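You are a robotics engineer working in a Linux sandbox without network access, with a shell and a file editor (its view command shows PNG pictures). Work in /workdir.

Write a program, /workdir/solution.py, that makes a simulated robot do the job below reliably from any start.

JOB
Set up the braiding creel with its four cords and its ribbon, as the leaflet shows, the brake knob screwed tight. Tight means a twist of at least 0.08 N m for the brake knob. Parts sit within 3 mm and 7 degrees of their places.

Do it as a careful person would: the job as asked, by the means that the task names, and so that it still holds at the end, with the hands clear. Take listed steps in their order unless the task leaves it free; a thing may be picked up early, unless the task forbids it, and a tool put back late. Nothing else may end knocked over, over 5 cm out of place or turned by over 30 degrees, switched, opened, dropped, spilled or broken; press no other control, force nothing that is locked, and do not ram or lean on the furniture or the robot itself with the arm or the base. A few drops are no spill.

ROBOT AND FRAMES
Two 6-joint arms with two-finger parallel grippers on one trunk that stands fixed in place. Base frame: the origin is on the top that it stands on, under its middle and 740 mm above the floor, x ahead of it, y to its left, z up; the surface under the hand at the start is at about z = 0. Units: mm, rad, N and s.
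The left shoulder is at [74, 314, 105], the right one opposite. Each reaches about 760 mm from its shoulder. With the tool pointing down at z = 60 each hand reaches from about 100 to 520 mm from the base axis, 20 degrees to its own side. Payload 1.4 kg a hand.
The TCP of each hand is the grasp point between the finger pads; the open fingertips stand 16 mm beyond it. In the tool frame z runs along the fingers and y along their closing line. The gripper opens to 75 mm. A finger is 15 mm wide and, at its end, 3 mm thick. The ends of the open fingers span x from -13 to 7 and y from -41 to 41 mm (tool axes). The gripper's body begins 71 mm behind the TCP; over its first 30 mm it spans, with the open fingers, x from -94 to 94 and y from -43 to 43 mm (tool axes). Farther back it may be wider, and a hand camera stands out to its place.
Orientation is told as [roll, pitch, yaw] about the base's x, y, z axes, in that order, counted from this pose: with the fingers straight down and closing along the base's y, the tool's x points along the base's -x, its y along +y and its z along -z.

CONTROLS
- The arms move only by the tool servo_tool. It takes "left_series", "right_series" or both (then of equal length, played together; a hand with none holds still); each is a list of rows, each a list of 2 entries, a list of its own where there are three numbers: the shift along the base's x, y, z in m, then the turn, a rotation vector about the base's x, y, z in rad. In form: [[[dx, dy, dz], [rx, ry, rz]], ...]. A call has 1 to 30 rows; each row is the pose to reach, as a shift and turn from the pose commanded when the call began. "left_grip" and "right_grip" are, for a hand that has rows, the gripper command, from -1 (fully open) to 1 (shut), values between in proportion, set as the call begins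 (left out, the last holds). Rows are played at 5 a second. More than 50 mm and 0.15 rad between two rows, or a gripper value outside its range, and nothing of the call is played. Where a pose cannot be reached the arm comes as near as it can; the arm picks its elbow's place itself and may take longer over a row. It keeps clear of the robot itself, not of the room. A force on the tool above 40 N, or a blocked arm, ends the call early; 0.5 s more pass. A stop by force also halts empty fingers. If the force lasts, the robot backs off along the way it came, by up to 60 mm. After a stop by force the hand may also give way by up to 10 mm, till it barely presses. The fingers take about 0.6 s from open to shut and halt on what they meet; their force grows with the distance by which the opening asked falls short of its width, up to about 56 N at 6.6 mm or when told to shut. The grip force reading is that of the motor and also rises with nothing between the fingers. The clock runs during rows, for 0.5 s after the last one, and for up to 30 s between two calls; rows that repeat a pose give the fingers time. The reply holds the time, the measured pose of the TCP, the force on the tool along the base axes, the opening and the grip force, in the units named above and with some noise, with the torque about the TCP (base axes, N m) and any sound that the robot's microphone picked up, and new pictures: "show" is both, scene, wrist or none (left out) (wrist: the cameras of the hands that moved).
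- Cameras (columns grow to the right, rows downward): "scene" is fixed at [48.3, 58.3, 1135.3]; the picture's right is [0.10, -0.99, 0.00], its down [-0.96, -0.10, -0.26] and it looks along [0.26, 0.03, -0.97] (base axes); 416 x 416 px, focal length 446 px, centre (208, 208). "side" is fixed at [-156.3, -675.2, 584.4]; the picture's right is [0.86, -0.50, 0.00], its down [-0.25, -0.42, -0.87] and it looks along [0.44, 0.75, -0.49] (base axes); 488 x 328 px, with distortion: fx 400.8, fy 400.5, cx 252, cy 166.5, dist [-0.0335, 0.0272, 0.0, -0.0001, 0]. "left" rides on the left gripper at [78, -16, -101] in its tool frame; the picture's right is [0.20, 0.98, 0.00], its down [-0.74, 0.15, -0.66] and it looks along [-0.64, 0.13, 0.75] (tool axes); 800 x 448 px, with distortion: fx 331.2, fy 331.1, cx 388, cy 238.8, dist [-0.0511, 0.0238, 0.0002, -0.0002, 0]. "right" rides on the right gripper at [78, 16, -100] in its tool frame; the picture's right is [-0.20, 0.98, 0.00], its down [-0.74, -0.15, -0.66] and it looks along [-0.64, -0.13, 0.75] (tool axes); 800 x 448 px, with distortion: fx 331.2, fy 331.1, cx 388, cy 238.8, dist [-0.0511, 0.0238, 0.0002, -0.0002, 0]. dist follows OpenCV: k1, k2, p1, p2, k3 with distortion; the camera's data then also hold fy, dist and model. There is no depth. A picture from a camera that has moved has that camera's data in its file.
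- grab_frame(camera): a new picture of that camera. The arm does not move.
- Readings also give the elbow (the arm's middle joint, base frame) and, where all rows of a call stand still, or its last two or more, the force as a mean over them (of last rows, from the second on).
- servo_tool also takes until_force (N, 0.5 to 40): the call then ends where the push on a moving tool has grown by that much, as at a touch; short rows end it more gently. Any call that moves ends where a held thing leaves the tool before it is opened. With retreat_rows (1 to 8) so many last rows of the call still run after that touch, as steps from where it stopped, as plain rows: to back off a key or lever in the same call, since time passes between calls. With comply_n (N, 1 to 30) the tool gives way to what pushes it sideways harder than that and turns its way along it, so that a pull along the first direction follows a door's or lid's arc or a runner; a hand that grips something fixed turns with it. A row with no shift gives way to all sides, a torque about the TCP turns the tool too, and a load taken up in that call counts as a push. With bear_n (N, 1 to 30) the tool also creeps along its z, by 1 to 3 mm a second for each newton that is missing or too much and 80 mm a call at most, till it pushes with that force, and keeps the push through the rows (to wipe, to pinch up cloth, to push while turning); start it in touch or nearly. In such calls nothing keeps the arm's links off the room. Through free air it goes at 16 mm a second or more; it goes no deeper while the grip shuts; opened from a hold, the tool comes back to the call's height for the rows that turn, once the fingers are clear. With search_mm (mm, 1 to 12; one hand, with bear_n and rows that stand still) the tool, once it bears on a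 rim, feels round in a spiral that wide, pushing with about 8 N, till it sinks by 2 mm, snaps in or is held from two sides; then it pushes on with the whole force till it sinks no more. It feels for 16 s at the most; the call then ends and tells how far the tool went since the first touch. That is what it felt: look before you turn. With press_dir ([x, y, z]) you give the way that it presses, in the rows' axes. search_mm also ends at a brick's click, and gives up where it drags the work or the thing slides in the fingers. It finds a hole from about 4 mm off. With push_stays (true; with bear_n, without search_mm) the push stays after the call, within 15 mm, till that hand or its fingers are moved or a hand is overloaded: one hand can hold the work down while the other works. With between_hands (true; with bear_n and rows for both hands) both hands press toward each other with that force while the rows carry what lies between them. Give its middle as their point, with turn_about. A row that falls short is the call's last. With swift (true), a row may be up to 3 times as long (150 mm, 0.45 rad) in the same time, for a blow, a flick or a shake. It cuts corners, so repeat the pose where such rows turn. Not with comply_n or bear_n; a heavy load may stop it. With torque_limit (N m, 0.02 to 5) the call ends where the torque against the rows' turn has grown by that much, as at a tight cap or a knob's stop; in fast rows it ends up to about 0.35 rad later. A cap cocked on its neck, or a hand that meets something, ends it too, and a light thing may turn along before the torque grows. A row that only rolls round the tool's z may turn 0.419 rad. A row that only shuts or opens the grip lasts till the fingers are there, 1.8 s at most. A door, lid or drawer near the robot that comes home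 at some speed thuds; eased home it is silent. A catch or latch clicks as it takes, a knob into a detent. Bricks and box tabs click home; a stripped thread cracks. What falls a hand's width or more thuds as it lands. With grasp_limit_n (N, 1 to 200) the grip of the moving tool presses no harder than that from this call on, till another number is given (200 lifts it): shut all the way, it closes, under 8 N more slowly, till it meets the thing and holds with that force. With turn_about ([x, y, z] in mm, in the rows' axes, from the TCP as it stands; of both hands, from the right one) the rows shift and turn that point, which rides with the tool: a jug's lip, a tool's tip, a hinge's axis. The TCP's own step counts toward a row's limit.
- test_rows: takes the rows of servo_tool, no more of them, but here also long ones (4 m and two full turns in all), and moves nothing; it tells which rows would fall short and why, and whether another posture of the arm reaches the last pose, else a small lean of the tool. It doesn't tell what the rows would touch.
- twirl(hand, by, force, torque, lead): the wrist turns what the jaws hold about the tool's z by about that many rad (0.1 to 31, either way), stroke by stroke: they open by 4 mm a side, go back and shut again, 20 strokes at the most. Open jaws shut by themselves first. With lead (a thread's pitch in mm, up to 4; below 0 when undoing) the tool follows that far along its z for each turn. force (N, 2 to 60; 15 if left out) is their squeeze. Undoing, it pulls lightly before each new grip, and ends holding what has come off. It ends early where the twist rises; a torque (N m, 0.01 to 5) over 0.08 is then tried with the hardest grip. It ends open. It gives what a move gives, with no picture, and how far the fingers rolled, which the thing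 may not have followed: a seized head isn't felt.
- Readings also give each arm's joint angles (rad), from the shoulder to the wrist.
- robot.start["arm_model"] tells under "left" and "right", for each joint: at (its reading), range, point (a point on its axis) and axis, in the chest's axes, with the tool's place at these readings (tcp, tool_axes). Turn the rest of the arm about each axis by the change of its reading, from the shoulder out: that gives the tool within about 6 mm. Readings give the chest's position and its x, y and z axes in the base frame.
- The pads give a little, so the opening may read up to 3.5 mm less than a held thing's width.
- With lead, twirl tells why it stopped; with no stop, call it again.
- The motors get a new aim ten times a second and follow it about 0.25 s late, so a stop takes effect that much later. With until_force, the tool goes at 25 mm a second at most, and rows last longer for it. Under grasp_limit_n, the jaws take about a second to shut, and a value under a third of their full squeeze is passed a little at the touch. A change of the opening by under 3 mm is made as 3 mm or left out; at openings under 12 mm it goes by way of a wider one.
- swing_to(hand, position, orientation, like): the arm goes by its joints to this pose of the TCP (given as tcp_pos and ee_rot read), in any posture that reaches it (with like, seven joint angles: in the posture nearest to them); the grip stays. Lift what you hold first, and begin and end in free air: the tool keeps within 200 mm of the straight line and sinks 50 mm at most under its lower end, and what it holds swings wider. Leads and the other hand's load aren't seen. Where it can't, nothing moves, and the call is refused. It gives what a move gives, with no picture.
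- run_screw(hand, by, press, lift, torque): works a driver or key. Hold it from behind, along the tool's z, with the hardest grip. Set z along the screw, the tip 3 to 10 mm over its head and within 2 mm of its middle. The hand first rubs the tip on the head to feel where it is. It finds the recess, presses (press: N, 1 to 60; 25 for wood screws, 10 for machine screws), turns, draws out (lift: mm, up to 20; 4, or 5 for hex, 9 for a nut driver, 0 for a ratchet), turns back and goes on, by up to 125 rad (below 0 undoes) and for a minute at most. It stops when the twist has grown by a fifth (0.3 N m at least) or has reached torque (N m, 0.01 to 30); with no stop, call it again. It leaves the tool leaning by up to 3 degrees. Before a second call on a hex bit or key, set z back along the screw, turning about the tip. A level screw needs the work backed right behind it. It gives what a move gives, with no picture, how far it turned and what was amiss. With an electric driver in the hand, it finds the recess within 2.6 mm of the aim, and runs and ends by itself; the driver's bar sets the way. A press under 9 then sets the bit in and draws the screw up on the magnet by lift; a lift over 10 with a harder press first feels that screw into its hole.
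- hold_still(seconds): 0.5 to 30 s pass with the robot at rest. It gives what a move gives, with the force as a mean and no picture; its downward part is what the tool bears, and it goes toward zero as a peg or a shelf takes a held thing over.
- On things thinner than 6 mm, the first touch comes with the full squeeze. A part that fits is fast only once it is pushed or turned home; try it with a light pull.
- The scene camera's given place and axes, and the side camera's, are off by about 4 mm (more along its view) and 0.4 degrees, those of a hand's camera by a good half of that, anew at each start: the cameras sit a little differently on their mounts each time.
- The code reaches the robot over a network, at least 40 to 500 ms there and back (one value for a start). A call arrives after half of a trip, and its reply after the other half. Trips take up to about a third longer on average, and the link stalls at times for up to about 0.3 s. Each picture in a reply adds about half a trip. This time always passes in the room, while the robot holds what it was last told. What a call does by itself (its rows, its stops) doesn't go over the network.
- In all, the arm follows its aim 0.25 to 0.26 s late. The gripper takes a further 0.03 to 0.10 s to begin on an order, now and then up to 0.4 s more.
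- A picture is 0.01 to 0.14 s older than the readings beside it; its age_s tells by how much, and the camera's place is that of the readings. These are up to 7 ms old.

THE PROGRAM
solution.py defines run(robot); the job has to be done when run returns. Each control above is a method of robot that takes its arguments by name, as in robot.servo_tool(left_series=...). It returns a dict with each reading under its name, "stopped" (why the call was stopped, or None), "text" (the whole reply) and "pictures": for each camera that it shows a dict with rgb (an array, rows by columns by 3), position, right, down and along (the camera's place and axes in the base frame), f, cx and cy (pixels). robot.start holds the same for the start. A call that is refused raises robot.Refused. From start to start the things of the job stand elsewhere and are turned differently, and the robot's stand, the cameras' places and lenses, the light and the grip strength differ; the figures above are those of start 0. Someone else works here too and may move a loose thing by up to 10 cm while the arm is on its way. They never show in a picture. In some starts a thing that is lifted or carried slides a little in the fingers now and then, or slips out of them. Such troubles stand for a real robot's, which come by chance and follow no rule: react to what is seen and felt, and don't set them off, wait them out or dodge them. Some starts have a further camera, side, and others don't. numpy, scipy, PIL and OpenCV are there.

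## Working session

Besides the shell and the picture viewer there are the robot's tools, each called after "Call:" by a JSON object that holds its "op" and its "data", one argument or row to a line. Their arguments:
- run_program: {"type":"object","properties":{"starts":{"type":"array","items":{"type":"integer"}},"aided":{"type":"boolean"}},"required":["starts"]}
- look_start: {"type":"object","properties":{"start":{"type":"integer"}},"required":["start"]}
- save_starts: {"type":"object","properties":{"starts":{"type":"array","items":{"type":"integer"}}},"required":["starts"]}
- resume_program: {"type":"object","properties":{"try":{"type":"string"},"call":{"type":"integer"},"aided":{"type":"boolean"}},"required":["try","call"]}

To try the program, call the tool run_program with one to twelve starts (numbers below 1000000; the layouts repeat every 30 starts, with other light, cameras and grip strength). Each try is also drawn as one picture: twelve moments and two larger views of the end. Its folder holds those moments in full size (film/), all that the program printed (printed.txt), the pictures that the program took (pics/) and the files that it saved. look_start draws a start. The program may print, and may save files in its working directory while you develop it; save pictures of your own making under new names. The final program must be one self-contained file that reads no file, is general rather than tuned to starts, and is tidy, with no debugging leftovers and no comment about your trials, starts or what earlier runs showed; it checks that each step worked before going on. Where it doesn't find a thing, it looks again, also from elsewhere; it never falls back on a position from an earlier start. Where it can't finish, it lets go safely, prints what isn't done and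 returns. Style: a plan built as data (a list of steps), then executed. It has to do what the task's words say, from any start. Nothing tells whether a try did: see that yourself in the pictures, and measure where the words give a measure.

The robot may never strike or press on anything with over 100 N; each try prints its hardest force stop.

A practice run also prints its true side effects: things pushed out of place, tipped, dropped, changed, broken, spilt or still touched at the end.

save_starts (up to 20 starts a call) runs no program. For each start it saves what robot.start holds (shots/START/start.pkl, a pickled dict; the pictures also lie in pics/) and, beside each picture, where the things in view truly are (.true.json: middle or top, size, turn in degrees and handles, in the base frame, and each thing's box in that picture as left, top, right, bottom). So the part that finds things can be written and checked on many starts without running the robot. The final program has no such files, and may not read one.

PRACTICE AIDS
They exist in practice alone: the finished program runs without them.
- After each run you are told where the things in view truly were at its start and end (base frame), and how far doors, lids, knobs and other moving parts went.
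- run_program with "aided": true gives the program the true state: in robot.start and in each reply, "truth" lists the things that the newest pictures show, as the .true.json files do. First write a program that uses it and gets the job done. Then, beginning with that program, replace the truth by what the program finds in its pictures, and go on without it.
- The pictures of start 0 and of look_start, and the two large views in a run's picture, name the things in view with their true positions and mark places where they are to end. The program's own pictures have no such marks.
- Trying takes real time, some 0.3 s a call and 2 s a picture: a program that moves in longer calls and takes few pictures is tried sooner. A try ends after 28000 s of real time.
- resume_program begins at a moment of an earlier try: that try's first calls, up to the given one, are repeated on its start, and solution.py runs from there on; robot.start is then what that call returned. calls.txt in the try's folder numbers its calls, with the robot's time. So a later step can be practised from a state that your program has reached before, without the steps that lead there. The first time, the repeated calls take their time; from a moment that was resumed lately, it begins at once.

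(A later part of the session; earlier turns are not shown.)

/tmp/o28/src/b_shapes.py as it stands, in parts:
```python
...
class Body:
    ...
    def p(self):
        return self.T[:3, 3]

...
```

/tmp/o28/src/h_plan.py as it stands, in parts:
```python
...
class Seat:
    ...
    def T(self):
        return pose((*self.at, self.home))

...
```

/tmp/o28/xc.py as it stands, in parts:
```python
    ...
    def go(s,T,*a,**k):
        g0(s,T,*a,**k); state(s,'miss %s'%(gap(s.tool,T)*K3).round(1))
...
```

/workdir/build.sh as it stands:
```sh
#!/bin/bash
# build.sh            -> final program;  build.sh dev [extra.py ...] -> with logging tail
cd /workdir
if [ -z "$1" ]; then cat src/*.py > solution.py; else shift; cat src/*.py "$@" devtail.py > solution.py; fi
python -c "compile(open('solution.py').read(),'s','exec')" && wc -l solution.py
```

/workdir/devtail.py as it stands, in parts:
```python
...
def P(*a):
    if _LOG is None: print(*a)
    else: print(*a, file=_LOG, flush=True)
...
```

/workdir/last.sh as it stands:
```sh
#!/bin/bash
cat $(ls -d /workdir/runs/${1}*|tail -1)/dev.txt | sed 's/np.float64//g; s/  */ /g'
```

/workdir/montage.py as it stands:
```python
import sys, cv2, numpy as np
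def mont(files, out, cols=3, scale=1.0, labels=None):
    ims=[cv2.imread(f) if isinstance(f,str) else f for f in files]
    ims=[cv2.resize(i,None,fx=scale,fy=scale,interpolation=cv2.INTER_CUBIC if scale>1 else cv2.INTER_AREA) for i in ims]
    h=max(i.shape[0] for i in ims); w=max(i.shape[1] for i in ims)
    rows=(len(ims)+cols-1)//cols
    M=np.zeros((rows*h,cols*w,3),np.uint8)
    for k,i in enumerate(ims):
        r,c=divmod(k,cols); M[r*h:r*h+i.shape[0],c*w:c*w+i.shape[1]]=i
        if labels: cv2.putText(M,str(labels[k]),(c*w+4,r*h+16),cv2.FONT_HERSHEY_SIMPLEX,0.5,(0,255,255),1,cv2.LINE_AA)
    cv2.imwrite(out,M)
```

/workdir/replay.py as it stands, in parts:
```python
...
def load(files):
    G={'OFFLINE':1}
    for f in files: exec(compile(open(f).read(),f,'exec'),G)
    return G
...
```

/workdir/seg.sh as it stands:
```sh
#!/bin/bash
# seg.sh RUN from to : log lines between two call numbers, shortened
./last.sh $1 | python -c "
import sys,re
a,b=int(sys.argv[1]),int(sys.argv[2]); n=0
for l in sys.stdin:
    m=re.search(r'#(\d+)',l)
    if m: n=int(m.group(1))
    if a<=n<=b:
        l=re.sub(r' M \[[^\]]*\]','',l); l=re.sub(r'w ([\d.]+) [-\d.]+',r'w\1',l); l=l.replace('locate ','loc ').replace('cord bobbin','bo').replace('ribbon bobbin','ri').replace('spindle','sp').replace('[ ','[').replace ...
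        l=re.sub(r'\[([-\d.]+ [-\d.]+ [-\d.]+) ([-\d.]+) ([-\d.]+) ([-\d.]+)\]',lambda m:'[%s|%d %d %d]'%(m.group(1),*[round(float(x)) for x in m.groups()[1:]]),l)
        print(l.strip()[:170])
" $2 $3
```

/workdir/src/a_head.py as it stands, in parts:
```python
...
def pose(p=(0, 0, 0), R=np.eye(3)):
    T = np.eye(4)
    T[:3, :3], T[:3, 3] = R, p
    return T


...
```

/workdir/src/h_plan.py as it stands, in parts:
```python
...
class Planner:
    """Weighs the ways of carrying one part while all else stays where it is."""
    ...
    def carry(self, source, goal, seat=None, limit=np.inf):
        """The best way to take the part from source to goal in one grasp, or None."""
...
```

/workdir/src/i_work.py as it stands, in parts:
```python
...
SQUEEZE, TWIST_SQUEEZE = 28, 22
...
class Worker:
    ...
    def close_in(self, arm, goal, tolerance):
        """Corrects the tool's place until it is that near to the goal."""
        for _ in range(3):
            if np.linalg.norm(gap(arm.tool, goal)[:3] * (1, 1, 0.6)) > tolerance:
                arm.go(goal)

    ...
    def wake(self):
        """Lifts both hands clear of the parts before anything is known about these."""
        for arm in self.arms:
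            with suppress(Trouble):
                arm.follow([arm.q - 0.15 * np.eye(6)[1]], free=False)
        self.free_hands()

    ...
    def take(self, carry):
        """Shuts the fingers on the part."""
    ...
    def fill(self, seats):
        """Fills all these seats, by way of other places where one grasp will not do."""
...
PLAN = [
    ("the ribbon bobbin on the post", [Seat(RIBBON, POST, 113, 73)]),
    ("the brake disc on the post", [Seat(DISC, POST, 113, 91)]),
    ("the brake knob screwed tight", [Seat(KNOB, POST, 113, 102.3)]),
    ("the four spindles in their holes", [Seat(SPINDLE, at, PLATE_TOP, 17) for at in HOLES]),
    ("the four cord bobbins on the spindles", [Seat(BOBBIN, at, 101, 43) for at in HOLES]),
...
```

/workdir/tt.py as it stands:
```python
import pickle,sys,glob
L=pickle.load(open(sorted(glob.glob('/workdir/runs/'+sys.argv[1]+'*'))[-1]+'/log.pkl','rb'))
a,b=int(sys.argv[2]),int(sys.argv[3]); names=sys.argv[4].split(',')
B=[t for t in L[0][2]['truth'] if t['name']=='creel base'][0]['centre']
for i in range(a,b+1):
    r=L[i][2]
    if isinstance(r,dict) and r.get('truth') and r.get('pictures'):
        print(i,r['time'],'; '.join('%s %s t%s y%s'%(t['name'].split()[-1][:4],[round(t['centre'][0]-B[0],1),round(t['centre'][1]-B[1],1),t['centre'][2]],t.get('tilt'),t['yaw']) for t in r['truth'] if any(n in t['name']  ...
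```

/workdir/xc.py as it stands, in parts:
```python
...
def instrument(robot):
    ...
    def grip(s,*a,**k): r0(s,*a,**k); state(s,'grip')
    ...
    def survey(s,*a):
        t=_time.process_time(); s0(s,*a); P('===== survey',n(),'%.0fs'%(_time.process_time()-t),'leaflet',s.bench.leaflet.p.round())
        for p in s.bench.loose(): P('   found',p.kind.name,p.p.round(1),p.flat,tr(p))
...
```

```bash
cd /workdir && ls runs/031_start103/pics | grep png | sed -n '/^4[6-8]/p' | tr '\n' ' '; sed -n '465,485p' runs/031_start103/calls.txt | cut -c1-150; python tt.py "030*start82" 350 385 base,spindle | cut -c1-260;  ./seg.sh "030*start82" 352 380 | cut -c1-150;  python tt.py "025*start31" 330 352 base,spindle | cut -c1-260; ./seg.sh "025*start31" 333 345 | cut -c1-150
```

```text
464_left.png 468_left.png 474_left.png 477_left.png 481_left.png 485_left.png 487_left.png 465 1134.6 s servo_tool
466 1135.8 s servo_tool
467 1136.8 s servo_tool
468 1137.7 s servo_tool
469 1138.9 s servo_tool
470 1140.0 s servo_tool
471 1141.4 s servo_tool
472 1142.6 s servo_tool
473 1143.8 s servo_tool
474 1145.6 s servo_tool
475 1147.5 s servo_tool
476 1148.3 s servo_tool
477 1157.2 s servo_tool
478 1158.5 s servo_tool
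479 1163.6 s servo_tool
480 1164.4 s servo_tool
481 1169.1 s servo_tool
482 1169.9 s servo_tool
483 1177.8 s servo_tool
484 1181.2 s servo_tool
485 1182.1 s servo_tool
350 872.2 base [0.0, 0.0, 61.0] t0 y0.0; spin [112.0, -12.0, 59.0] t0 y17.0; spin [-67.0, 40.0, 59.0] t0 y4.0; spin [-78.0, -171.0, 19.0] t97 y121.0; spin [66.0, 40.0, 59.0] t0 y-88.0
354 883.4 base [0.0, 0.0, 61.0] t0 y0.0; spin [112.0, -12.0, 59.0] t0 y17.0; spin [-67.0, 40.0, 59.0] t0 y4.0; spin [-113.0, -13.0, 86.0] t1 y-70.0; spin [66.0, 40.0, 59.0] t0 y-88.0
357 887.4 base [0.0, 0.0, 61.0] t0 y0.0; spin [112.0, -12.0, 59.0] t0 y17.0; spin [-67.0, 40.0, 59.0] t0 y4.0; spin [-110.0, -12.0, 81.0] t1 y-70.0; spin [66.0, 40.0, 59.0] t0 y-88.0
379 932.1 base [-18.0, 7.0, 61.0] t0 y4.0; spin [-39.0, -111.0, 19.0] t97 y34.0; spin [-87.0, 42.0, 59.0] t0 y-33.0; spin [-129.0, -14.0, 59.0] t0 y109.0; spin [51.0, 46.0, 66.0] t11 y34.0
381 937.7 base [-18.0, 7.0, 61.0] t0 y4.0; spin [-39.0, -111.0, 19.0] t97 y34.0; spin [-87.0, 42.0, 59.0] t0 y-33.0; spin [-129.0, -14.0, 59.0] t0 y109.0; spin [51.0, 46.0, 66.0] t11 y34.0
383 944.2 base [-18.0, 7.0, 61.0] t0 y4.0; spin [-39.0, -111.0, 19.0] t97 y34.0; spin [-87.0, 42.0, 59.0] t0 y-33.0; spin [-129.0, -14.0, 59.0] t0 y109.0; spin [51.0, 46.0, 66.0] t11 y34.0
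385 949.7 base [-18.0, 7.0, 61.0] t0 y4.0; spin [-39.0, -111.0, 19.0] t97 y34.0; spin [-87.0, 42.0, 59.0] t0 y-33.0; spin [-129.0, -14.0, 59.0] t0 y109.0; spin [51.0, 46.0, 66.0] t11 y34.0
look l #354 [-0.8 -2.9 -2.2|-2 -6 2] 517/611 held 21/27 [-112.6 -12.4 44.6]err [0.2 0.1 0.6] tilt 1/1
loc sp 0.69 [0.2 -0.3 0.7|0 -12 0] [-112.4 -12.7 45.3] err [-0.1 -0.2 1.3] tilt 1/1
loc sp 0.66 [0.5 -0.3 1.3|1 -20 0] [-112.1 -12.7 45.9] err [-0.2 -0.3 1.9] tilt 1/2
regard [-112.5 -12.6 45.4] err [-0.2 -0.1 1.4] tilt 1/1
#355 miss [-1.4 -0.5 0.7|12 -1 -4] F [-1.0 -1.3 -0.9] w8.6 [-113.3 -11.7 42.7]
#356 miss [-0.8 0.9 1.1|9 2 -5] F [-0.2 -0.3 -0.1] w8.6 [-112.9 -10.5 40.2]
look l #357 [-0.4 -1.2 -0.2|0 -2 -3] 517/607 held 8/27 [-112.7 -11.9 40.]err [-2.7 -0.3 1.] tilt 1/1
loc sp 0.68 [0. -0. 0.9|4 -11 0] [-110.2 -11.4 40.1] err [-0.2 0. 1.1] tilt 1/1
loc sp 0.66 [0.9 0. 1.9|8 -30 0] [-109.4 -11.4 41.1] err [-0.2 -0.1 2.1] tilt 1/1
regard [-110.3 -10.9 40.1] err [-0.2 0.6 1.1] tilt 1/1
#358 miss [-0.3 0.2 0.5|-2 -4 0] F [0.0 0.2 0.1] w8.6 [-112. -11.9 37.5]
#359 miss [-0.3 0.7 -0.6|9 0 -3] F [-0.1 -0.4 0.2] w8.6 [-112.3 -10.7 34.4]
#360 miss [0.2 0.9 9.2|22 -16 -12] F [-2.4 0.2 5.7] w8.6 [-110.7 -9.7 33.4]
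#361 slide [0.5 0.2 0.9|27 -17 -18] F [-1.4 -0.7 3.0] w8.6 [-110.1 -9.1 33.1]
#362 slide [1.2 -0.2 0.7|42 -20 -18] F [-1.2 1.8 4.1] w8.6 [-110.9 -9.7 33.1]
#363 slide [0.7 0.7 0.5|52 -10 -19] F [-3.1 1.6 4.6] w8.6 [-110.8 -9.4 32.9]
#364 slide [-0.6 -0.3 0.3|48 -18 -28] F [-3.4 -1.6 4.2] w8.6 [-109.2 -8.9 32.7]
#365 slide [0.8 -0.1 0.5|27 -22 -24] F [-1.7 -2.2 3.8] w8.6 [-109.3 -8.6 32.8]
#366 slide [1.1 1.3 -4.9|15 -12 -6] F [1.5 1.5 2.0] w8.6 [-112.6 -10.1 27.2]
#367 slide [0.7 2.5 -4.9|29 -2 -8] F [-2.0 2.3 1.3] w8.6 [-111.7 -9.9 27.2]
#368 slide [-1.4 0.8 -6.4|25 7 -12] F [-5.4 -2.2 1.5] w8.6 [-110.8 -9.1 25.7]
=== entered #368 sp calls 18 inject [-2.6 -0.3 0.]
#369 miss [-0.2 0.1 1.5|-1 -5 -4] F [-3.1 -1.4 2.0] w8.6 [-111.8 -12. 21.2]
#370 miss [0.3 -0.1 5.3|7 -3 -9] F [-4.9 -2.9 4.5] w8.6 [-111.5 -11.7 20.8]
#371 grip F [0.6 0.5 0.4] w25.5 [-110.6 -11.6 16.5]
#372 servo_tool: stops so far: 1 the hardest at 40 N | stopped in row 2 (left hand): the force on the tool passed its limit at 40 N (the readings are 
===== TROUBLE #372 the left arm was stopped: stopped in row 2 (left hand): the force on the tool passed its limit at 40 N (the readings are from after
#373 swing_to: stops so far: 1 the hardest at 40 N None
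#374 servo_tool: stops so far: 1 the hardest at 40 N None
#374 grip F [-0.3 -0.3 0.3] w25.5
#375 servo_tool: heard: thud | stops so far: 1 the hardest at 40 N None
#376 servo_tool: stops so far: 1 the hardest at 40 N None
#377 servo_tool: stops so far: 1 the hardest at 40 N None
#378 servo_tool: stops so far: 1 the hardest at 40 N None
#379 servo_tool: stops so far: 1 the hardest at 40 N None
look l #379 [-1.9 -0.2 1.7|1 -6 3] 316/512
#380 servo_tool: stops so far: 1 the hardest at 40 N None
332 877.0 base [0.0, 1.0, 61.0] t0 y0.0; spin [112.0, -11.0, 59.0] t0 y-119.0; spin [66.0, 41.0, 59.0] t0 y-79.0; spin [-112.0, -12.0, 59.0] t0 y88.0; spin [-66.0, 40.0, 59.0] t0 y135.0
335 881.5 base [0.0, 1.0, 61.0] t0 y0.0; spin [112.0, -11.0, 59.0] t0 y-119.0; spin [66.0, 41.0, 59.0] t0 y-79.0; spin [-112.0, -12.0, 59.0] t0 y88.0; spin [-66.0, 40.0, 59.0] t0 y135.0
343 896.6 base [2.0, 4.0, 61.0] t0 y0.0; spin [113.0, -9.0, 59.0] t0 y-126.0; spin [63.0, 58.0, 61.0] t2 y-78.0; spin [-110.0, -8.0, 59.0] t0 y88.0; spin [-64.0, 44.0, 59.0] t0 y132.0
345 904.2 base [1.0, 5.0, 61.0] t0 y-1.0; spin [113.0, -9.0, 59.0] t0 y-127.0; spin [61.0, 82.0, 34.0] t59 y-30.0; spin [-121.0, 16.0, 61.0] t7 y73.0; spin [-74.0, 206.0, 19.0] t97 y-85.0
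350 911.2 base [1.0, 8.0, 61.0] t0 y-1.0; spin [113.0, -7.0, 59.0] t0 y-121.0; spin [61.0, 83.0, 35.0] t58 y-32.0; spin [286.0, 225.0, 10.0] t97 y-47.0; spin [-74.0, 206.0, 19.0] t97 y-85.0
#333 miss [-0. 1.2 -1.5|5 8 6] F [1.9 -1.6 2.2] w43.0 [111.7 -10.6 107.4]
#334 miss [0.3 0.9 0.2|1 4 1] F [2.0 0.1 0.8] w43.0 [112.1 -11.1 104.2]
look l #335 [0. -0.2 -0.1|1 0 2] 284/314 held 150/210 [112.3 -11. 104.2]err [0.4 -1. 0.2] tilt 0/0
loc bo 0.69 [-0. -0. -0.2|0 4 0] [112.2 -10.9 104.4] err [0.3 -1. 0.4] tilt 0/0
loc bo 0.62 [9.3 -0.9 -3.7|-21 -118 -2] [121.5 -11.8 100.8] err [6.5 -1.4 -3.4] tilt 0/7
#336 miss [0.9 0.6 -2.|3 4 3] F [1.8 -1.5 0.7] w43.0 [112.7 -11.3 101.9]
#337 miss [0.9 0.6 -2.|3 1 3] F [0.2 0.7 -0.7] w43.0 [112.8 -11.2 102.]
#338 miss [0.5 0.6 0.8|3 1 3] F [0.3 -0.4 -1.2] w43.0 [112.4 -11.3 104.7]
#339 miss [-2. -0. -1.|-6 15 -2] F [2.6 -1.2 2.4] w43.0 [109.4 -12.3 91.]
#340 miss [8. -4.4 43.9|-46 -108 -1] F [-2.4 1.8 12.2] w42.7 [124.3 -18.2 86.1]
#341 grip F [0.5 0.3 -0.1] w59.8 [115.2 -13.2 51.9]
look l #343 [-2. -1.6 3.1|0 3 -2] 186/244
===== #343 bo L t8 p44 r1/1 c0.1 [72 319 9]>[66 40 43] seat 0s
#344 servo_tool: heard: thud None
look l #345 [0.6 0.9 -0.3|-1 -2 3] 195/208
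loc bo 0.83 [0.2 0.1 0.2|0 0 0] [72.6 318.8 9.1] err [0.6 -0.2 0.1] tilt 0/0
```

```bash
cd /workdir && ./seg.sh "031*start103" 621 640 | cut -c1-170; python tt.py "031*start103" 618 640 base,spindle | cut -c1-260; ls runs/031_start103/pics | grep -c png; ls runs/031_start103/pics | grep png | sed -n '100,135p' | tr '\n' ' '; sed -n 1,40p replay.py
```

```text
look r #621 [0.3 0.7 -0.1|0 1 -2] 390/419
leads sp 4 0.22[-65 29 62] t0 0.21[-122 -503 26] t66 0.20[67 37 60] t0 0.19[117 -10 60] t0 0.19[-85 -505 23] t90 0.19[-147 -501 29] t65
leads sp 4 0.22[-65 29 62] t0 0.21[-122 -503 26] t66 0.20[67 37 60] t0 0.19[117 -10 60] t0 0.19[-85 -505 23] t90 0.19[-147 -501 29] t65
===== survey #621 105s leaflet [178. -51. -0.]
found comb [70.1 -334.6 9.4] True err [-0.2 0.5 0.4] tilt 0/1
found bo [-66.7 310.8 9.1] True err [0.3 -0.2 0.1] tilt 0/0
found bo [-38.8 236.9 9.1] True err [0.2 -0.1 0.1] tilt 0/0
found bo [-56.9 137.3 9.1] True err [0.1 0.3 0.1] tilt 0/0
found sp [-112.5 -24.6 17.6] True err [-0. 1. -0.4] tilt 3/2
found bo [161.6 287.2 8.2] False err [0.3 0.2 0.3] tilt 22/23
found sp [-60.4 68.6 23.9] True err [0.1 -0. 0.2] tilt 97/96
found sp [170.4 22.5 16.7] True err [0.6 0.8 0.5] tilt 99/97
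===== #621 sp L t24 p10 r3/-17 c0.4 [-112 -25 18]>[116 -11 17] seat 2s
look l #624 [-0.2 0.6 -1.1|0 2 -2] 468/526
loc sp 0.72 [-0.3 0.1 0.7|2 1 -17] [-112.8 -24.4 18.3] err [-0.3 1. 0.3] tilt 3/2
#625 miss [2.1 -2.8 1.3|-12 -1 1] F [0.0 -0.2 -0.3] w25.8
#626 miss [2.8 -2. 1.5|-4 -9 0] F [1.1 0.1 0.9] w25.8
#627 miss [1.7 -1.3 1.6|-3 -5 3] F [1.1 -0.4 1.4] w25.8
#628 miss [-1.3 0.7 -0.6|9 8 0] F [0.4 0.4 -0.1] w25.8
look l #629 [0.6 0.3 -0.1|4 -1 0] 495/556
loc sp 0.72 [-0.4 -0. 0.6|1 1 -8] [-112.8 -24.6 18.2] err [-0.4 0.9 0.2] tilt 3/2
#630 miss [-0.4 0.9 0.1|4 4 9] F [0.9 -0.5 1.3] w25.8
#631 grip F [0.7 0.1 0.4] w0.0
===== TROUBLE #631 the fingers did not close on the sp
#632 grip F [0.8 -1.0 -0.4] w26.0
look l #636 [-0.8 -0.2 0.7|-2 -4 -1] 282/492
look l #638 [-0.3 -0. -0.2|2 -3 0] 271/352
look l #640 [0.2 -0.2 -0.3|-2 3 -1] 246/365
619 1609.4 base [4.0, -7.0, 61.0] t0 y4.0; spin [170.0, -20.0, 11.0] t99 y-167.0; spin [-23.0, 87.0, 19.0] t97 y122.0; spin [21.0, 8.0, 43.0] t97 y-23.0; spin [-111.0, -26.0, 60.0] t3 y22.0
621 1612.8 base [4.0, -7.0, 61.0] t0 y4.0; spin [170.0, -20.0, 11.0] t99 y-167.0; spin [-23.0, 87.0, 19.0] t97 y122.0; spin [21.0, 8.0, 43.0] t97 y-23.0; spin [-111.0, -26.0, 60.0] t3 y22.0
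624 1628.3 base [4.0, -7.0, 61.0] t0 y4.0; spin [170.0, -20.0, 11.0] t99 y-167.0; spin [-23.0, 87.0, 19.0] t97 y122.0; spin [21.0, 8.0, 43.0] t97 y-23.0; spin [-111.0, -26.0, 60.0] t3 y22.0
629 1634.2 base [4.0, -7.0, 61.0] t0 y4.0; spin [170.0, -20.0, 11.0] t99 y-167.0; spin [-23.0, 87.0, 19.0] t97 y122.0; spin [21.0, 8.0, 43.0] t97 y-23.0; spin [-111.0, -26.0, 60.0] t3 y22.0
636 1651.4 base [-17.0, 18.0, 61.0] t0 y-3.0; spin [170.0, -20.0, 11.0] t99 y-167.0; spin [-25.0, 107.0, 19.0] t97 y-86.0; spin [26.0, 35.0, 43.0] t97 y112.0; spin [-130.0, 12.0, 59.0] t0 y8.0
638 1656.4 base [-17.0, 18.0, 61.0] t0 y-3.0; spin [170.0, -20.0, 11.0] t99 y-167.0; spin [-25.0, 107.0, 19.0] t97 y-86.0; spin [26.0, 35.0, 43.0] t97 y112.0; spin [-130.0, 12.0, 59.0] t0 y8.0
640 1661.2 base [-17.0, 18.0, 61.0] t0 y-3.0; spin [170.0, -20.0, 11.0] t99 y-167.0; spin [-25.0, 107.0, 19.0] t97 y-86.0; spin [26.0, 35.0, 43.0] t97 y112.0; spin [-130.0, 12.0, 59.0] t0 y8.0
275
413_left.png 419_left.png 423_left.png 426_left.png 434_left.png 437_right.png 441_right.png 444_right.png 448_right.png 451_right.png 459_right.png 464_left.png 468_left.png 474_left.png 477_left.png 481_left.png 485_left.png 487_left.png 493_left.png 497_left.png 501_left.png 505_right.png 507_right.png 512_right.png 515_right.png 518_right.png 526_right.png 530_left.png 532_left.png 535_left.png 538_left.png 540_left.png 542_left.png 544_left.png 546_left.png 549_right.png import glob,pickle,cv2,numpy as np,os,sys
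from montage import mont
class Refused(Exception): pass
class End(BaseException): pass
def rundir(run): return sorted(glob.glob(f'/workdir/runs/{run}*'))[-1]
class Replay:
    Refused=Refused
    def __init__(s,run,stop=None):
        s.dir=rundir(run); s.L=pickle.load(open(s.dir+'/log.pkl','rb')); s.i=0; s.stop=stop; s.files={}
        for cam in ('left','right','scene','side'):
            F=sorted(glob.glob(f'{s.dir}/pics/*_{cam}.png'),key=lambda f:int(os.path.basename(f).split('_')[0]))
            I=[i for i,l in enumerate(s.L) if isinstance(l[2],dict) and cam in l[2].get('pictures',{})]
            if len(F)!=len(I): print('pictures',cam,len(F),len(I))
            s.files.update({(i,cam):f for i,f in zip(I,F)})
        s.start=s.get(0)
    def get(s,i):
        r=s.L[i][2]
        if isinstance(r,str): raise Refused(r)
        r=dict(r); r['pictures']={k:{**p,'rgb':cv2.imread(s.files[i,k])[...,::-1].copy()} for k,p in r.get('pictures',{}).items()}
        return r
    def __getattr__(s,name):
        def call(**kw):
            s.i+=1
            if s.i>=len(s.L) or (s.stop and s.i>s.stop): raise End()
            if s.L[s.i][0]!=name or s.L[s.i][1].get('show')!=kw.get('show'): print('DIVERGED at',s.i,s.L[s.i][0],name); raise End()
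            return s.get(s.i)
        return call
def load(files):
    G={'OFFLINE':1}
    for f in files: exec(compile(open(f).read(),f,'exec'),G)
    return G
def play(G,run,stop=None):
    R=G['_R']=Replay(run,stop)
    try: G['run'](R)
    except End: pass
    return R
def draw(view,bodies,others=(),k=1,box=None,gamma=.7,label=None):
    im=np.clip(getattr(view,'raw',view.rgb),0,255); im=(255*(im/255)**gamma).astype(np.uint8)[...,::-1]
    x0,y0,x1,y1=[int(v) for v in box] if box is not None else (0,0,*view.size)
    x0=max(x0,0);y0=max(y0,0)
```

```bash
cd /workdir && python - <<'E'
import pickle,numpy as np
L=pickle.load(open('/workdir/runs/031_start103/log.pkl','rb'))
for i in list(range(468,478))+list(range(629,637)):
    r=L[i][2]
    print(i,bool(r.get('pictures')),r['right_moment'],r['right_finger_force'],[(t['name'][6:10],t['centre'],t['tilt']) for t in r.get('truth') or [] if 'creel' in t['name']][:5])
print([t for t in L[0][2]['truth'] if 'creel' in t['name']][:2])
E
```

```text
468 True [-0.03, 0.03, 0.0] 38.3 [('base', [390.0, 110.0, 61.0], 0), ('spin', [502.0, 98.0, 59.0], 0), ('spin', [325.0, 150.0, 59.0], 0), ('spin', [457.0, 150.0, 59.0], 0), ('spin', [277.0, 97.0, 81.0], 1)]
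469 False [-0.02, 0.06, 0.04] 37.8 [('base', [390.0, 110.0, 61.0], 0), ('spin', [502.0, 98.0, 59.0], 0), ('spin', [325.0, 150.0, 59.0], 0), ('spin', [457.0, 150.0, 59.0], 0), ('spin', [279.0, 97.0, 77.0], 0)]
470 False [-0.04, 0.03, -0.03] 38.1 [('base', [390.0, 110.0, 61.0], 0), ('spin', [502.0, 98.0, 59.0], 0), ('spin', [325.0, 150.0, 59.0], 0), ('spin', [457.0, 150.0, 59.0], 0), ('spin', [278.0, 97.0, 75.0], 0)]
471 False [-0.01, -0.01, 0.03] 38.5 [('base', [390.0, 110.0, 61.0], 0), ('spin', [502.0, 98.0, 59.0], 0), ('spin', [325.0, 150.0, 59.0], 0), ('spin', [457.0, 150.0, 59.0], 0), ('spin', [278.0, 97.0, 68.0], 1)]
472 False [0.01, -0.02, 0.02] 38.0 [('base', [390.0, 110.0, 61.0], 0), ('spin', [502.0, 98.0, 59.0], 0), ('spin', [325.0, 150.0, 59.0], 0), ('spin', [457.0, 150.0, 59.0], 0), ('spin', [278.0, 98.0, 63.0], 1)]
473 False [0.01, 0.01, -0.06] 38.0 [('base', [390.0, 110.0, 61.0], 0), ('spin', [502.0, 98.0, 59.0], 0), ('spin', [325.0, 150.0, 59.0], 0), ('spin', [457.0, 150.0, 59.0], 0), ('spin', [278.0, 98.0, 61.0], 1)]
474 False [-0.01, 0.0, -0.02] 0.0 [('base', [393.0, 105.0, 61.0], 0), ('spin', [498.0, 102.0, 66.0], 13), ('spin', [326.0, 141.0, 60.0], 4), ('spin', [452.0, 90.0, 43.0], 97), ('spin', [270.0, 84.0, 59.0], 2)]
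475 False [0.02, 0.03, -0.02] 0.1 [('base', [397.0, 104.0, 61.0], 0), ('spin', [502.0, 94.0, 59.0], 1), ('spin', [365.0, 200.0, 19.0], 97), ('spin', [453.0, 91.0, 43.0], 97), ('spin', [274.0, 81.0, 59.0], 0)]
476 True [0.03, -0.02, -0.01] 0.1 [('base', [396.0, 104.0, 61.0], 0), ('spin', [501.0, 95.0, 59.0], 1), ('spin', [367.0, 197.0, 19.0], 97), ('spin', [453.0, 91.0, 43.0], 97), ('spin', [274.0, 80.0, 59.0], 0)]
477 False [0.01, -0.02, -0.01] 0.0 [('base', [394.0, 103.0, 61.0], 0), ('spin', [560.0, 90.0, 11.0], 99), ('spin', [367.0, 197.0, 19.0], 97), ('spin', [411.0, 118.0, 43.0], 97), ('spin', [279.0, 84.0, 60.0], 3)]
629 True [-0.02, 0.01, 0.02] 0.0 [('base', [394.0, 103.0, 61.0], 0), ('spin', [560.0, 90.0, 11.0], 99), ('spin', [367.0, 197.0, 19.0], 97), ('spin', [411.0, 118.0, 43.0], 97), ('spin', [279.0, 84.0, 60.0], 3)]
630 False [-0.01, 0.05, 0.01] 0.2 [('base', [394.0, 103.0, 61.0], 0), ('spin', [560.0, 90.0, 11.0], 99), ('spin', [367.0, 197.0, 19.0], 97), ('spin', [411.0, 118.0, 43.0], 97), ('spin', [279.0, 84.0, 60.0], 3)]
631 False [-0.02, -0.02, 0.04] 0.0 [('base', [373.0, 128.0, 61.0], 0), ('spin', [560.0, 90.0, 11.0], 99), ('spin', [365.0, 217.0, 19.0], 97), ('spin', [416.0, 145.0, 43.0], 97), ('spin', [260.0, 122.0, 59.0], 0)]
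632 False [0.02, 0.0, 0.0] 0.1 [('base', [373.0, 128.0, 61.0], 0), ('spin', [560.0, 90.0, 11.0], 99), ('spin', [365.0, 217.0, 19.0], 97), ('spin', [416.0, 145.0, 43.0], 97), ('spin', [260.0, 122.0, 59.0], 0)]
633 False [-0.04, 0.01, -0.01] 0.0 [('base', [373.0, 128.0, 61.0], 0), ('spin', [560.0, 90.0, 11.0], 99), ('spin', [365.0, 217.0, 19.0], 97), ('spin', [416.0, 145.0, 43.0], 97), ('spin', [260.0, 122.0, 59.0], 0)]
634 False [-0.06, 0.03, 0.03] 0.1 [('base', [373.0, 128.0, 61.0], 0), ('spin', [560.0, 90.0, 11.0], 99), ('spin', [365.0, 217.0, 19.0], 97), ('spin', [416.0, 145.0, 43.0], 97), ('spin', [260.0, 122.0, 59.0], 0)]
635 False [-0.02, 0.03, 0.0] 0.0 [('base', [373.0, 128.0, 61.0], 0), ('spin', [560.0, 90.0, 11.0], 99), ('spin', [365.0, 217.0, 19.0], 97), ('spin', [416.0, 145.0, 43.0], 97), ('spin', [260.0, 122.0, 59.0], 0)]
636 True [-0.03, -0.01, 0.0] 0.0 [('base', [373.0, 128.0, 61.0], 0), ('spin', [560.0, 90.0, 11.0], 99), ('spin', [365.0, 217.0, 19.0], 97), ('spin', [416.0, 145.0, 43.0], 97), ('spin', [260.0, 122.0, 59.0], 0)]
[{'name': 'creel base', 'centre': [390.0, 110.0, 61.0], 'size': [280.0, 140.0, 104.0], 'yaw': 0.0, 'tilt': 0, 'foot_top_z': [9.0, 113.0]}, {'name': 'creel spindle', 'centre': [439.0, 473.0, 51.0], 'size': [24.0, 24.0, 84.0], 'yaw': -158.0, 'tilt': 0, 'foot_top_z': [9.0, 93.0]}]
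```

```bash
cd /workdir && cat > tc.py <<'E'
# per-call truth: tc.py RUN a b names
import pickle,sys,glob
L=pickle.load(open(sorted(glob.glob('/workdir/runs/'+sys.argv[1]+'*'))[-1]+'/log.pkl','rb'))
a,b=int(sys.argv[2]),int(sys.argv[3]); names=sys.argv[4].split(',')
B=[t for t in L[0][2]['truth'] if t['name']=='creel base'][0]['centre']
for i in range(a,b+1):
    r=L[i][2]
    if isinstance(r,dict) and r.get('truth'):
        print(i,'; '.join('%s %d %d %d t%s y%d'%(t['name'].split()[-1][:2],t['centre'][0]-B[0],t['centre'][1]-B[1],t['centre'][2],t.get('tilt'),t['yaw']) for t in r['truth'] if any(n in t['name'] for n in names) and abs(t['centre'][1]-B[1])<(130 if len(sys.argv)<6 else 1000)))
E
python tc.py "030*start82" 364 378 base,spindle; python tc.py "025*start31" 338 346 base,spindle,cord
```

```text
364 ba 0 0 61 t0 y0; sp 112 -12 59 t0 y17; sp -66 40 59 t0 y4; sp -109 -12 74 t2 y-76; sp 66 40 59 t0 y-88
365 ba 0 0 61 t0 y0; sp 112 -12 59 t0 y17; sp -66 40 59 t0 y4; sp -109 -11 74 t2 y-76; sp 66 40 59 t0 y-88
366 ba 0 0 61 t0 y0; sp 112 -12 59 t0 y17; sp -66 40 59 t0 y4; sp -111 -11 68 t3 y-75; sp 66 40 59 t0 y-88
367 ba 0 0 61 t0 y0; sp 112 -12 59 t0 y17; sp -66 40 59 t0 y4; sp -110 -12 68 t3 y-75; sp 66 40 59 t0 y-88
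368 ba 0 0 61 t0 y0; sp 112 -12 59 t0 y17; sp -66 40 59 t0 y4; sp -109 -11 67 t4 y-76; sp 66 40 59 t0 y-88
369 ba 0 0 61 t0 y0; sp 112 -12 59 t0 y17; sp -66 40 59 t0 y4; sp -110 -10 62 t5 y-75; sp 66 40 59 t0 y-88
370 ba 0 0 61 t0 y0; sp 112 -12 59 t0 y17; sp -66 40 59 t0 y4; sp -110 -10 62 t5 y-75; sp 66 40 59 t0 y-88
371 ba -1 0 61 t0 y0; sp 112 -12 59 t0 y17; sp -67 41 59 t0 y4; sp -117 -16 59 t0 y163; sp 66 40 59 t0 y-88
372 ba -19 4 61 t0 y3; sp 85 -5 59 t0 y35; sp -89 39 60 t5 y-85; sp -129 -16 60 t5 y111; sp 45 42 65 t10 y-12
373 ba -19 4 61 t0 y3; sp 87 -5 59 t0 y46; sp -85 41 60 t3 y-10; sp -129 -17 60 t5 y108; sp 49 52 59 t1 y51
374 ba -18 6 61 t0 y4; sp 86 -4 60 t2 y27; sp -79 34 66 t16 y-87; sp -129 -17 60 t5 y111; sp 53 55 59 t4 y43
375 ba -18 7 61 t0 y4; sp -39 -111 19 t97 y34; sp -87 42 59 t0 y-33; sp -129 -14 59 t0 y109; sp 51 46 66 t11 y34
376 ba -18 7 61 t0 y4; sp -39 -111 19 t97 y34; sp -87 42 59 t0 y-33; sp -129 -14 59 t0 y109; sp 51 46 66 t11 y34
377 ba -18 7 61 t0 y4; sp -39 -111 19 t97 y34; sp -87 42 59 t0 y-33; sp -129 -14 59 t0 y109; sp 51 46 66 t11 y34
378 ba -18 7 61 t0 y4; sp -39 -111 19 t97 y34; sp -87 42 59 t0 y-33; sp -129 -14 59 t0 y109; sp 51 46 66 t11 y34
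338 ba 0 1 61 t0 y0; sp 112 -11 59 t0 y-119; sp 66 41 59 t0 y-79; sp -112 -12 59 t0 y88; sp -66 40 59 t0 y135; bo 112 -10 130 t0 y-105
339 ba 0 2 61 t0 y0; sp 114 -12 60 t5 y-119; sp 62 52 59 t0 y-87; sp -112 -11 59 t0 y88; sp -66 41 59 t0 y135; bo 110 -14 117 t17 y-113
340 ba 1 3 61 t0 y0; sp 118 -13 60 t9 y-121; sp 64 51 59 t0 y32; sp -110 -9 59 t0 y88; sp -64 42 59 t0 y134; bo 119 -16 116 t9 y-116
341 ba 2 3 61 t0 y0; sp 114 -9 59 t0 y-126; sp 66 47 60 t3 y102; sp -110 -9 59 t0 y88; sp -64 43 59 t0 y133; bo 114 -9 68 t0 y-115
342 ba 2 3 61 t0 y0; sp 113 -9 59 t0 y-126; sp 62 55 60 t1 y-30; sp -110 -8 59 t0 y88; sp -64 43 59 t0 y132; bo 113 -9 68 t0 y-115
343 ba 2 4 61 t0 y0; sp 113 -9 59 t0 y-126; sp 63 58 61 t2 y-78; sp -110 -8 59 t0 y88; sp -64 44 59 t0 y132; bo 113 -9 68 t0 y-114
344 ba 2 5 61 t0 y-1; sp 113 -10 59 t0 y-127; sp 61 82 33 t60 y-30; sp -116 7 63 t6 y130; bo 112 -9 68 t0 y-115
345 ba 1 5 61 t0 y-1; sp 113 -9 59 t0 y-127; sp 61 82 34 t59 y-30; sp -121 16 61 t7 y73; bo 112 -9 68 t0 y-115
346 ba 1 6 61 t0 y-1; sp 112 -8 59 t0 y-126; sp 60 83 34 t59 y-32; sp -116 7 65 t1 y98; bo 111 -8 68 t0 y-114
```

```bash
cd /workdir && cat > rel.py <<'E'
import pickle,glob,sys,re,numpy as np
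from collections import Counter
C=Counter(); D=Counter()
for d in sorted(glob.glob('/workdir/runs/0[2-9]*')):
    if d.split('/')[-1][:3]<(sys.argv[1] if len(sys.argv)>1 else '024'): continue
    try: L=pickle.load(open(d+'/log.pkl','rb'))
    except Exception: continue
    if not L[0][2].get('truth'): continue
    for i in range(2,len(L)):
        n,kw,r=L[i]; p=L[i-1][2]
        if not isinstance(r,dict) or not isinstance(p,dict): continue
        for h in ('left','right'):
            if h+'_grip' in kw and p[h+'_finger_force']>15 and r[h+'_width']>p[h+'_width']+8 and p.get('truth'):
                b=[t for t in p['truth'] if t['name']=='creel base']
                if not b: continue
                for name,w,cc,zs in (('creel spindle',9,C,75),('cord bobbin',43,D,125)):
                    if abs(p[h+'_width']-w)<2:
                        c=min([t for t in p['truth'] if t['name']==name],key=lambda t:np.linalg.norm(np.subtract(t['centre'],p[h+'_tcp_pos'])[:2]))
                        if abs(c['centre'][1]-b[0]['centre'][1])<60 and c['centre'][2]<zs: cc[c['centre'][2],c['tilt']]+=1
print(sorted(C.items())); print(sorted(D.items()))
E
python rel.py
```

```text
Traceback (most recent call last):
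  File "/workdir/rel.py", line 13, in <module>
    if h+'_grip' in kw and p[h+'_finger_force']>15 and r[h+'_width']>p[h+'_width']+8 and p.get('truth'):
                           ~^^^^^^^^^^^^^^^^^^^
KeyError: 'right_finger_force'
```

```bash
cd /workdir && sed -i "s/p\[h+'_finger_force'\]>15 and/p.get(h+'_finger_force',0)>15 and/" rel.py && python rel.py
```

```text
[((59.0, 0), 55), ((59.0, 1), 22), ((59.0, 2), 3), ((60.0, 0), 2), ((60.0, 1), 4), ((60.0, 3), 1), ((61.0, 0), 1), ((61.0, 1), 3), ((62.0, 1), 1), ((62.0, 5), 1)]
[((62.0, 1), 1), ((63.0, 0), 2), ((63.0, 1), 1), ((63.0, 3), 1), ((64.0, 0), 4), ((68.0, 0), 26), ((68.0, 1), 9), ((68.0, 2), 5), ((68.0, 179), 1), ((69.0, 0), 1), ((69.0, 1), 4), ((70.0, 0), 1), ((70.0, 1), 3), ((83.0, 4), 1), ((91.0, 179), 1), ((116.0, 9), 1), ((117.0, 17), 1)]
```

```bash
cd /workdir && cat > xs1.py <<'E'

def main(robot):
    instrument(robot)
    w=Worker(robot,[s for _,ss in PLAN for s in ss]); w.wake(); w.survey()
    seats=PLAN[3][1]; k0=int(robot.start['left_tcp_pos'][0]*10); rng=np.random.default_rng(k0)
    seat=seats[[3,0,3,1,3,2][k0%6]]
    w.fill([seat])
    part=[p for p in w.bench.parts if p.seat][0]; part.seat=None
    c=Planner(w.bench,w.arms,part).carry(part.T,seat.T,seat); w.take(c); arm=c.arm; T0=arm.tool
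    B0=[t for t in robot.start['truth'] if t['name']=='creel base'][0]['centre']
    def sp():
        b=[t for t in robot.truth if t['name']=='creel base'][0]
        t=min([t for t in robot.truth if t['name']=='creel spindle'],key=lambda t:np.hypot(t['centre'][0]-b['centre'][0]-seat.T[0,3],t['centre'][1]-b['centre'][1]-seat.T[1,3]))
        return np.r_[np.subtract(t['centre'],b['centre'])[:2]-seat.T[:2,3],t['centre'][2]-59,t['tilt'],t['yaw'],np.subtract(b['centre'],B0)[:2]].astype(int)
    for h,lat,N in ((-3,1.2,40),(9,1.0,40),(2.5,1.0,50),(-3,3.5,20),(3,3.5,20)):
        for k in range(N):
            a=rng.uniform(0,6.3); off=lat*np.array([np.cos(a),np.sin(a),0])*rng.uniform(.5,1)
            arm.go(pose(8*Z)@T0,step=4,free=False)
            arm.go(pose(off+h*Z)@T0,step=4,free=False); s0=sp(); F=arm.reply[arm.side+'_contact_force']
            arm.grip(26); s1=sp()
            P('CYC',h,lat,k,s0,F,'->',s1)
            if np.abs(s1[:2]).max()>2 or s1[2]>1 or s1[3]>3: P('EVENT',h,lat,k); print('event',h,lat,k,s0,s1); return
            arm.go(T0,free=False); w.close_in(arm,T0,1.5); arm.grip(0,grasp_limit_n=SQUEEZE); s2=sp()
            if np.abs(s2[:2]).max()>3 or arm.width<7: P('EVENT at grip',h,lat,k,s2); print('event at grip',h,lat,k,s2); return
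    print('no event')
E
./build.sh dev xc.py xs1.py
```

```text
1911 solution.py
```

Call:
{"op": "run_program", "data": {
  "starts": [0,11,12,31],
  "aided": true
}}

```text
start 0: the program ran to its end; ended at 477 s after 279 calls; force stops 0; side effects: none; picture: runs/032_start0/film.png
truly, at the start (base frame, mm): creel base middle [390.0, 160.0, 61.0], turned 0.0 degrees; creel spindle middle [448.0, 512.0, 51.0], turned -178.0 degrees; cord bobbin middle [518.0, 498.0, 34.0], turned 35.0 degrees; creel spindle middle [513.0, 261.0, 51.0], turned 5.0 degrees; cord bobbin middle [319.0, 451.0, 34.0], turned 63.0 degrees; creel spindle middle [531.0, 390.0, 51.0], turned 6.0 degrees; cord bobbin middle [252.0, 353.0, 34.0], turned -113.0 degrees; creel spindle middle [500.0, 300.0, 52.0], turned -90.0 degrees; cord bobbin middle [352.0, 329.0, 34.0], turned -115.0 degrees; ribbon bobbin middle [377.0, -237.0, 18.0], turned 137.0 degrees; brake disc middle [343.0, -316.0, 15.0], turned -96.0 degrees; guide comb middle [460.0, -175.0, 36.0], turned -90.0 degrees; brake knob middle [526.0, -189.0, 20.0], turned 92.0 degrees; napkin middle [325.0, 663.0, 19.0], its own corners [[330.0, 776.0, 1.0], [367.0, 684.0, 1.0], [285.0, 569.0, 1.0], [240.0, 722.0, 1.0]], 33% lying open; blue work board middle [390.0, 100.0, 13.0], turned -90.0 degrees
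truly, at the end (base frame, mm): creel base middle [390.0, 160.0, 61.0], turned 0.0 degrees; creel spindle middle [448.0, 512.0, 51.0], turned -178.0 degrees; cord bobbin middle [518.0, 498.0, 34.0], turned 35.0 degrees; creel spindle middle [513.0, 261.0, 51.0], turned 5.0 degrees; cord bobbin middle [319.0, 451.0, 34.0], turned 63.0 degrees; creel spindle middle [531.0, 390.0, 51.0], turned 6.0 degrees; cord bobbin middle [252.0, 353.0, 34.0], turned -113.0 degrees; creel spindle middle [329.0, 160.0, 43.0], turned -117.0 degrees; cord bobbin middle [352.0, 329.0, 34.0], turned -115.0 degrees; ribbon bobbin middle [377.0, -237.0, 18.0], turned 136.0 degrees; brake disc middle [343.0, -316.0, 15.0], turned -96.0 degrees; guide comb middle [460.0, -175.0, 36.0], turned -90.0 degrees; brake knob middle [526.0, -189.0, 20.0], turned 92.0 degrees; blue work board middle [390.0, 100.0, 13.0], turned -90.0 degrees; leaflet middle [674.0, 98.0, 133.0], turned -90.0 degrees
event 9 1.0 0 [   0    0    7    0 -115    0    0] [  51   12  -16   97 -117    0    0]

start 11: the program ran to its end; ended at 499 s after 270 calls; force stops 1, the hardest at 40 N; side effects: none; picture: runs/032_start11/film.png
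truly, at the start (base frame, mm): creel base middle [390.0, 110.0, 61.0], turned 0.0 degrees; creel spindle middle [430.0, 310.0, 52.0], turned -90.0 degrees; cord bobbin middle [483.0, 439.0, 34.0], turned -26.0 degrees; creel spindle middle [533.0, 232.0, 51.0], turned 106.0 degrees; cord bobbin middle [275.0, 390.0, 34.0], turned -65.0 degrees; creel spindle middle [537.0, 331.0, 51.0], turned -154.0 degrees; cord bobbin middle [258.0, 230.0, 34.0], turned 117.0 degrees; creel spindle middle [499.0, -68.0, 51.0], turned 41.0 degrees; cord bobbin middle [352.0, 245.0, 34.0], turned -163.0 degrees; ribbon bobbin middle [362.0, -356.0, 18.0], turned 119.0 degrees; brake disc middle [471.0, -384.0, 15.0], turned -126.0 degrees; guide comb middle [460.0, -225.0, 36.0], turned -90.0 degrees; brake knob middle [421.0, -263.0, 20.0], turned 101.0 degrees; blue work board middle [390.0, 50.0, 13.0], turned -90.0 degrees; napkin middle [325.0, 613.0, 19.0], its own corners [[330.0, 726.0, 1.0], [367.0, 634.0, 1.0], [285.0, 519.0, 1.0], [240.0, 672.0, 1.0]], 33% lying open; leaflet middle [674.0, -57.0, 133.0], turned -91.0 degrees
truly, at the end (base frame, mm): creel base middle [401.0, 99.0, 61.0], turned 4.0 degrees; creel spindle middle [279.0, 75.0, 60.0], turned -112.0 degrees; cord bobbin middle [483.0, 439.0, 34.0], turned -26.0 degrees; creel spindle middle [534.0, 232.0, 51.0], turned 106.0 degrees; cord bobbin middle [275.0, 390.0, 34.0], turned -65.0 degrees; creel spindle middle [538.0, 331.0, 51.0], turned -154.0 degrees; cord bobbin middle [258.0, 230.0, 34.0], turned 117.0 degrees; creel spindle middle [500.0, -68.0, 51.0], turned 41.0 degrees; cord bobbin middle [352.0, 245.0, 34.0], turned -163.0 degrees; ribbon bobbin middle [362.0, -356.0, 18.0], turned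 119.0 degrees; brake disc middle [471.0, -384.0, 15.0], turned -126.0 degrees; guide comb middle [461.0, -225.0, 36.0], turned -90.0 degrees; brake knob middle [421.0, -263.0, 20.0], turned 101.0 degrees; blue work board middle [390.0, 50.0, 13.0], turned -90.0 degrees; purple work board middle [550.0, 115.0, -182.0], turned -90.0 degrees; leaflet middle [674.0, -57.0, 133.0], turned -91.0 degrees
  ~~~~~~~~^^^^
  File "solution.py", line 1826, in grip
    def grip(s,*a,**k): r0(s,*a,**k); state(s,'grip')
                        ~~^^^^^^^^^^
  File "solution.py", line 1008, in grip
    self.send([self.aim] * 5, width=width, **options)
    ~~~~~~~~~^^^^^^^^^^^^^^^^^^^^^^^^^^^^^^^^^^^^^^^^
  File "solution.py", line 957, in send
    raise Stop(f"the {self.side} arm was stopped: {reason}")
<run_path>.Stop: the left arm was stopped: stopped in row 5 (left hand): the force on the tool passed its limit at 40 N (the readings are from after the stop); the commanded pose is now the measured one

start 12: the program ran to its end; ended at 547 s after 279 calls; force stops 0; side effects: none; picture: runs/032_start12/film.png
truly, at the start (base frame, mm): creel base middle [340.0, 160.0, 61.0], turned 0.0 degrees; creel spindle middle [496.0, 407.0, 51.0], turned -20.0 degrees; cord bobbin middle [417.0, 502.0, 34.0], turned -98.0 degrees; creel spindle middle [313.0, 64.0, 51.0], turned 83.0 degrees; cord bobbin middle [243.0, 463.0, 34.0], turned -55.0 degrees; creel spindle middle [478.0, 520.0, 51.0], turned 20.0 degrees; cord bobbin middle [321.0, 418.0, 34.0], turned 8.0 degrees; creel spindle middle [483.0, 295.0, 51.0], turned -27.0 degrees; cord bobbin middle [265.0, 302.0, 34.0], turned -93.0 degrees; ribbon bobbin middle [344.0, -177.0, 18.0], turned -126.0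 degrees; brake disc middle [242.0, -256.0, 15.0], turned -71.0 degrees; guide comb middle [410.0, -175.0, 36.0], turned -90.0 degrees; brake knob middle [322.0, -252.0, 20.0], turned -89.0 degrees; napkin middle [275.0, 663.0, 19.0], its own corners [[280.0, 776.0, 1.0], [317.0, 684.0, 1.0], [235.0, 569.0, 1.0], [190.0, 722.0, 1.0]], 33% lying open; blue work board middle [340.0, 100.0, 13.0], turned -90.0 degrees
truly, at the end (base frame, mm): creel base middle [337.0, 159.0, 61.0], turned 0.0 degrees; creel spindle middle [496.0, 407.0, 51.0], turned -20.0 degrees; cord bobbin middle [417.0, 502.0, 34.0], turned -98.0 degrees; creel spindle middle [313.0, 64.0, 51.0], turned 83.0 degrees; cord bobbin middle [243.0, 463.0, 34.0], turned -55.0 degrees; creel spindle middle [452.0, 154.0, 59.0], turned -33.0 degrees; cord bobbin middle [321.0, 418.0, 34.0], turned 8.0 degrees; creel spindle middle [483.0, 295.0, 51.0], turned -27.0 degrees; cord bobbin middle [265.0, 302.0, 34.0], turned -93.0 degrees; ribbon bobbin middle [344.0, -177.0, 18.0], turned -127.0 degrees; brake disc middle [242.0, -256.0, 15.0], turned -72.0 degrees; guide comb middle [410.0, -175.0, 36.0], turned -90.0 degrees; brake knob middle [322.0, -252.0, 20.0], turned -90.0 degrees; blue work board middle [340.0, 100.0, 13.0], turned -90.0 degrees; leaflet middle [617.0, 106.0, 133.0], turned -91.0 degrees; purple work board middle [500.0, 165.0, -182.0], turned -90.0 degrees
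event 9 1.0 1 [  0   0  10   1 -58  -3  -1] [  3   7   0   1 -33  -3  -1]

start 31: the program ran to its end; ended at 573 s after 282 calls; force stops 0; side effects: none; picture: runs/032_start31/film.png
truly, at the start (base frame, mm): creel base middle [340.0, 160.0, 61.0], turned 0.0 degrees; creel spindle middle [380.0, 360.0, 52.0], turned -90.0 degrees; cord bobbin middle [412.0, 479.0, 34.0], turned 107.0 degrees; creel spindle middle [379.0, 268.0, 51.0], turned -69.0 degrees; cord bobbin middle [204.0, 355.0, 34.0], turned 113.0 degrees; creel spindle middle [481.0, 446.0, 51.0], turned 150.0 degrees; cord bobbin middle [278.0, 449.0, 34.0], turned -174.0 degrees; creel spindle middle [360.0, 42.0, 51.0], turned 120.0 degrees; cord bobbin middle [295.0, 300.0, 34.0], turned -90.0 degrees; ribbon bobbin middle [452.0, -292.0, 18.0], turned -42.0 degrees; brake disc middle [242.0, -262.0, 15.0], turned 12.0 degrees; guide comb middle [410.0, -175.0, 36.0], turned -90.0 degrees; brake knob middle [303.0, -311.0, 20.0], turned -46.0 degrees; napkin middle [275.0, 663.0, 19.0], its own corners [[280.0, 776.0, 1.0], [317.0, 684.0, 1.0], [235.0, 569.0, 1.0], [190.0, 722.0, 1.0]], 33% lying open; blue work board middle [340.0, 100.0, 13.0], turned -90.0 degrees; leaflet middle [622.0, 85.0, 133.0], turned -87.0 degrees
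truly, at the end (base frame, mm): creel base middle [340.0, 160.0, 61.0], turned 0.0 degrees; creel spindle middle [508.0, 123.0, 13.0], turned -6.0 degrees; cord bobbin middle [412.0, 479.0, 34.0], turned 107.0 degrees; creel spindle middle [379.0, 268.0, 51.0], turned -69.0 degrees; cord bobbin middle [204.0, 355.0, 34.0], turned 113.0 degrees; creel spindle middle [481.0, 446.0, 51.0], turned 150.0 degrees; cord bobbin middle [278.0, 449.0, 34.0], turned -174.0 degrees; creel spindle middle [360.0, 42.0, 51.0], turned 120.0 degrees; cord bobbin middle [295.0, 300.0, 34.0], turned -90.0 degrees; ribbon bobbin middle [452.0, -292.0, 18.0], turned -42.0 degrees; brake disc middle [242.0, -262.0, 15.0], turned 12.0 degrees; guide comb middle [410.0, -175.0, 36.0], turned -90.0 degrees; brake knob middle [303.0, -311.0, 20.0], turned -47.0 degrees; blue work board middle [340.0, 100.0, 13.0], turned -90.0 degrees; leaflet middle [622.0, 85.0, 133.0], turned -87.0 degrees; purple work board middle [500.0, 165.0, -182.0], turned -90.0 degrees
event 9 1.0 0 [   0    1    6    1 -120    0    0] [ 56 -25 -46  88  -6   0   0]
```

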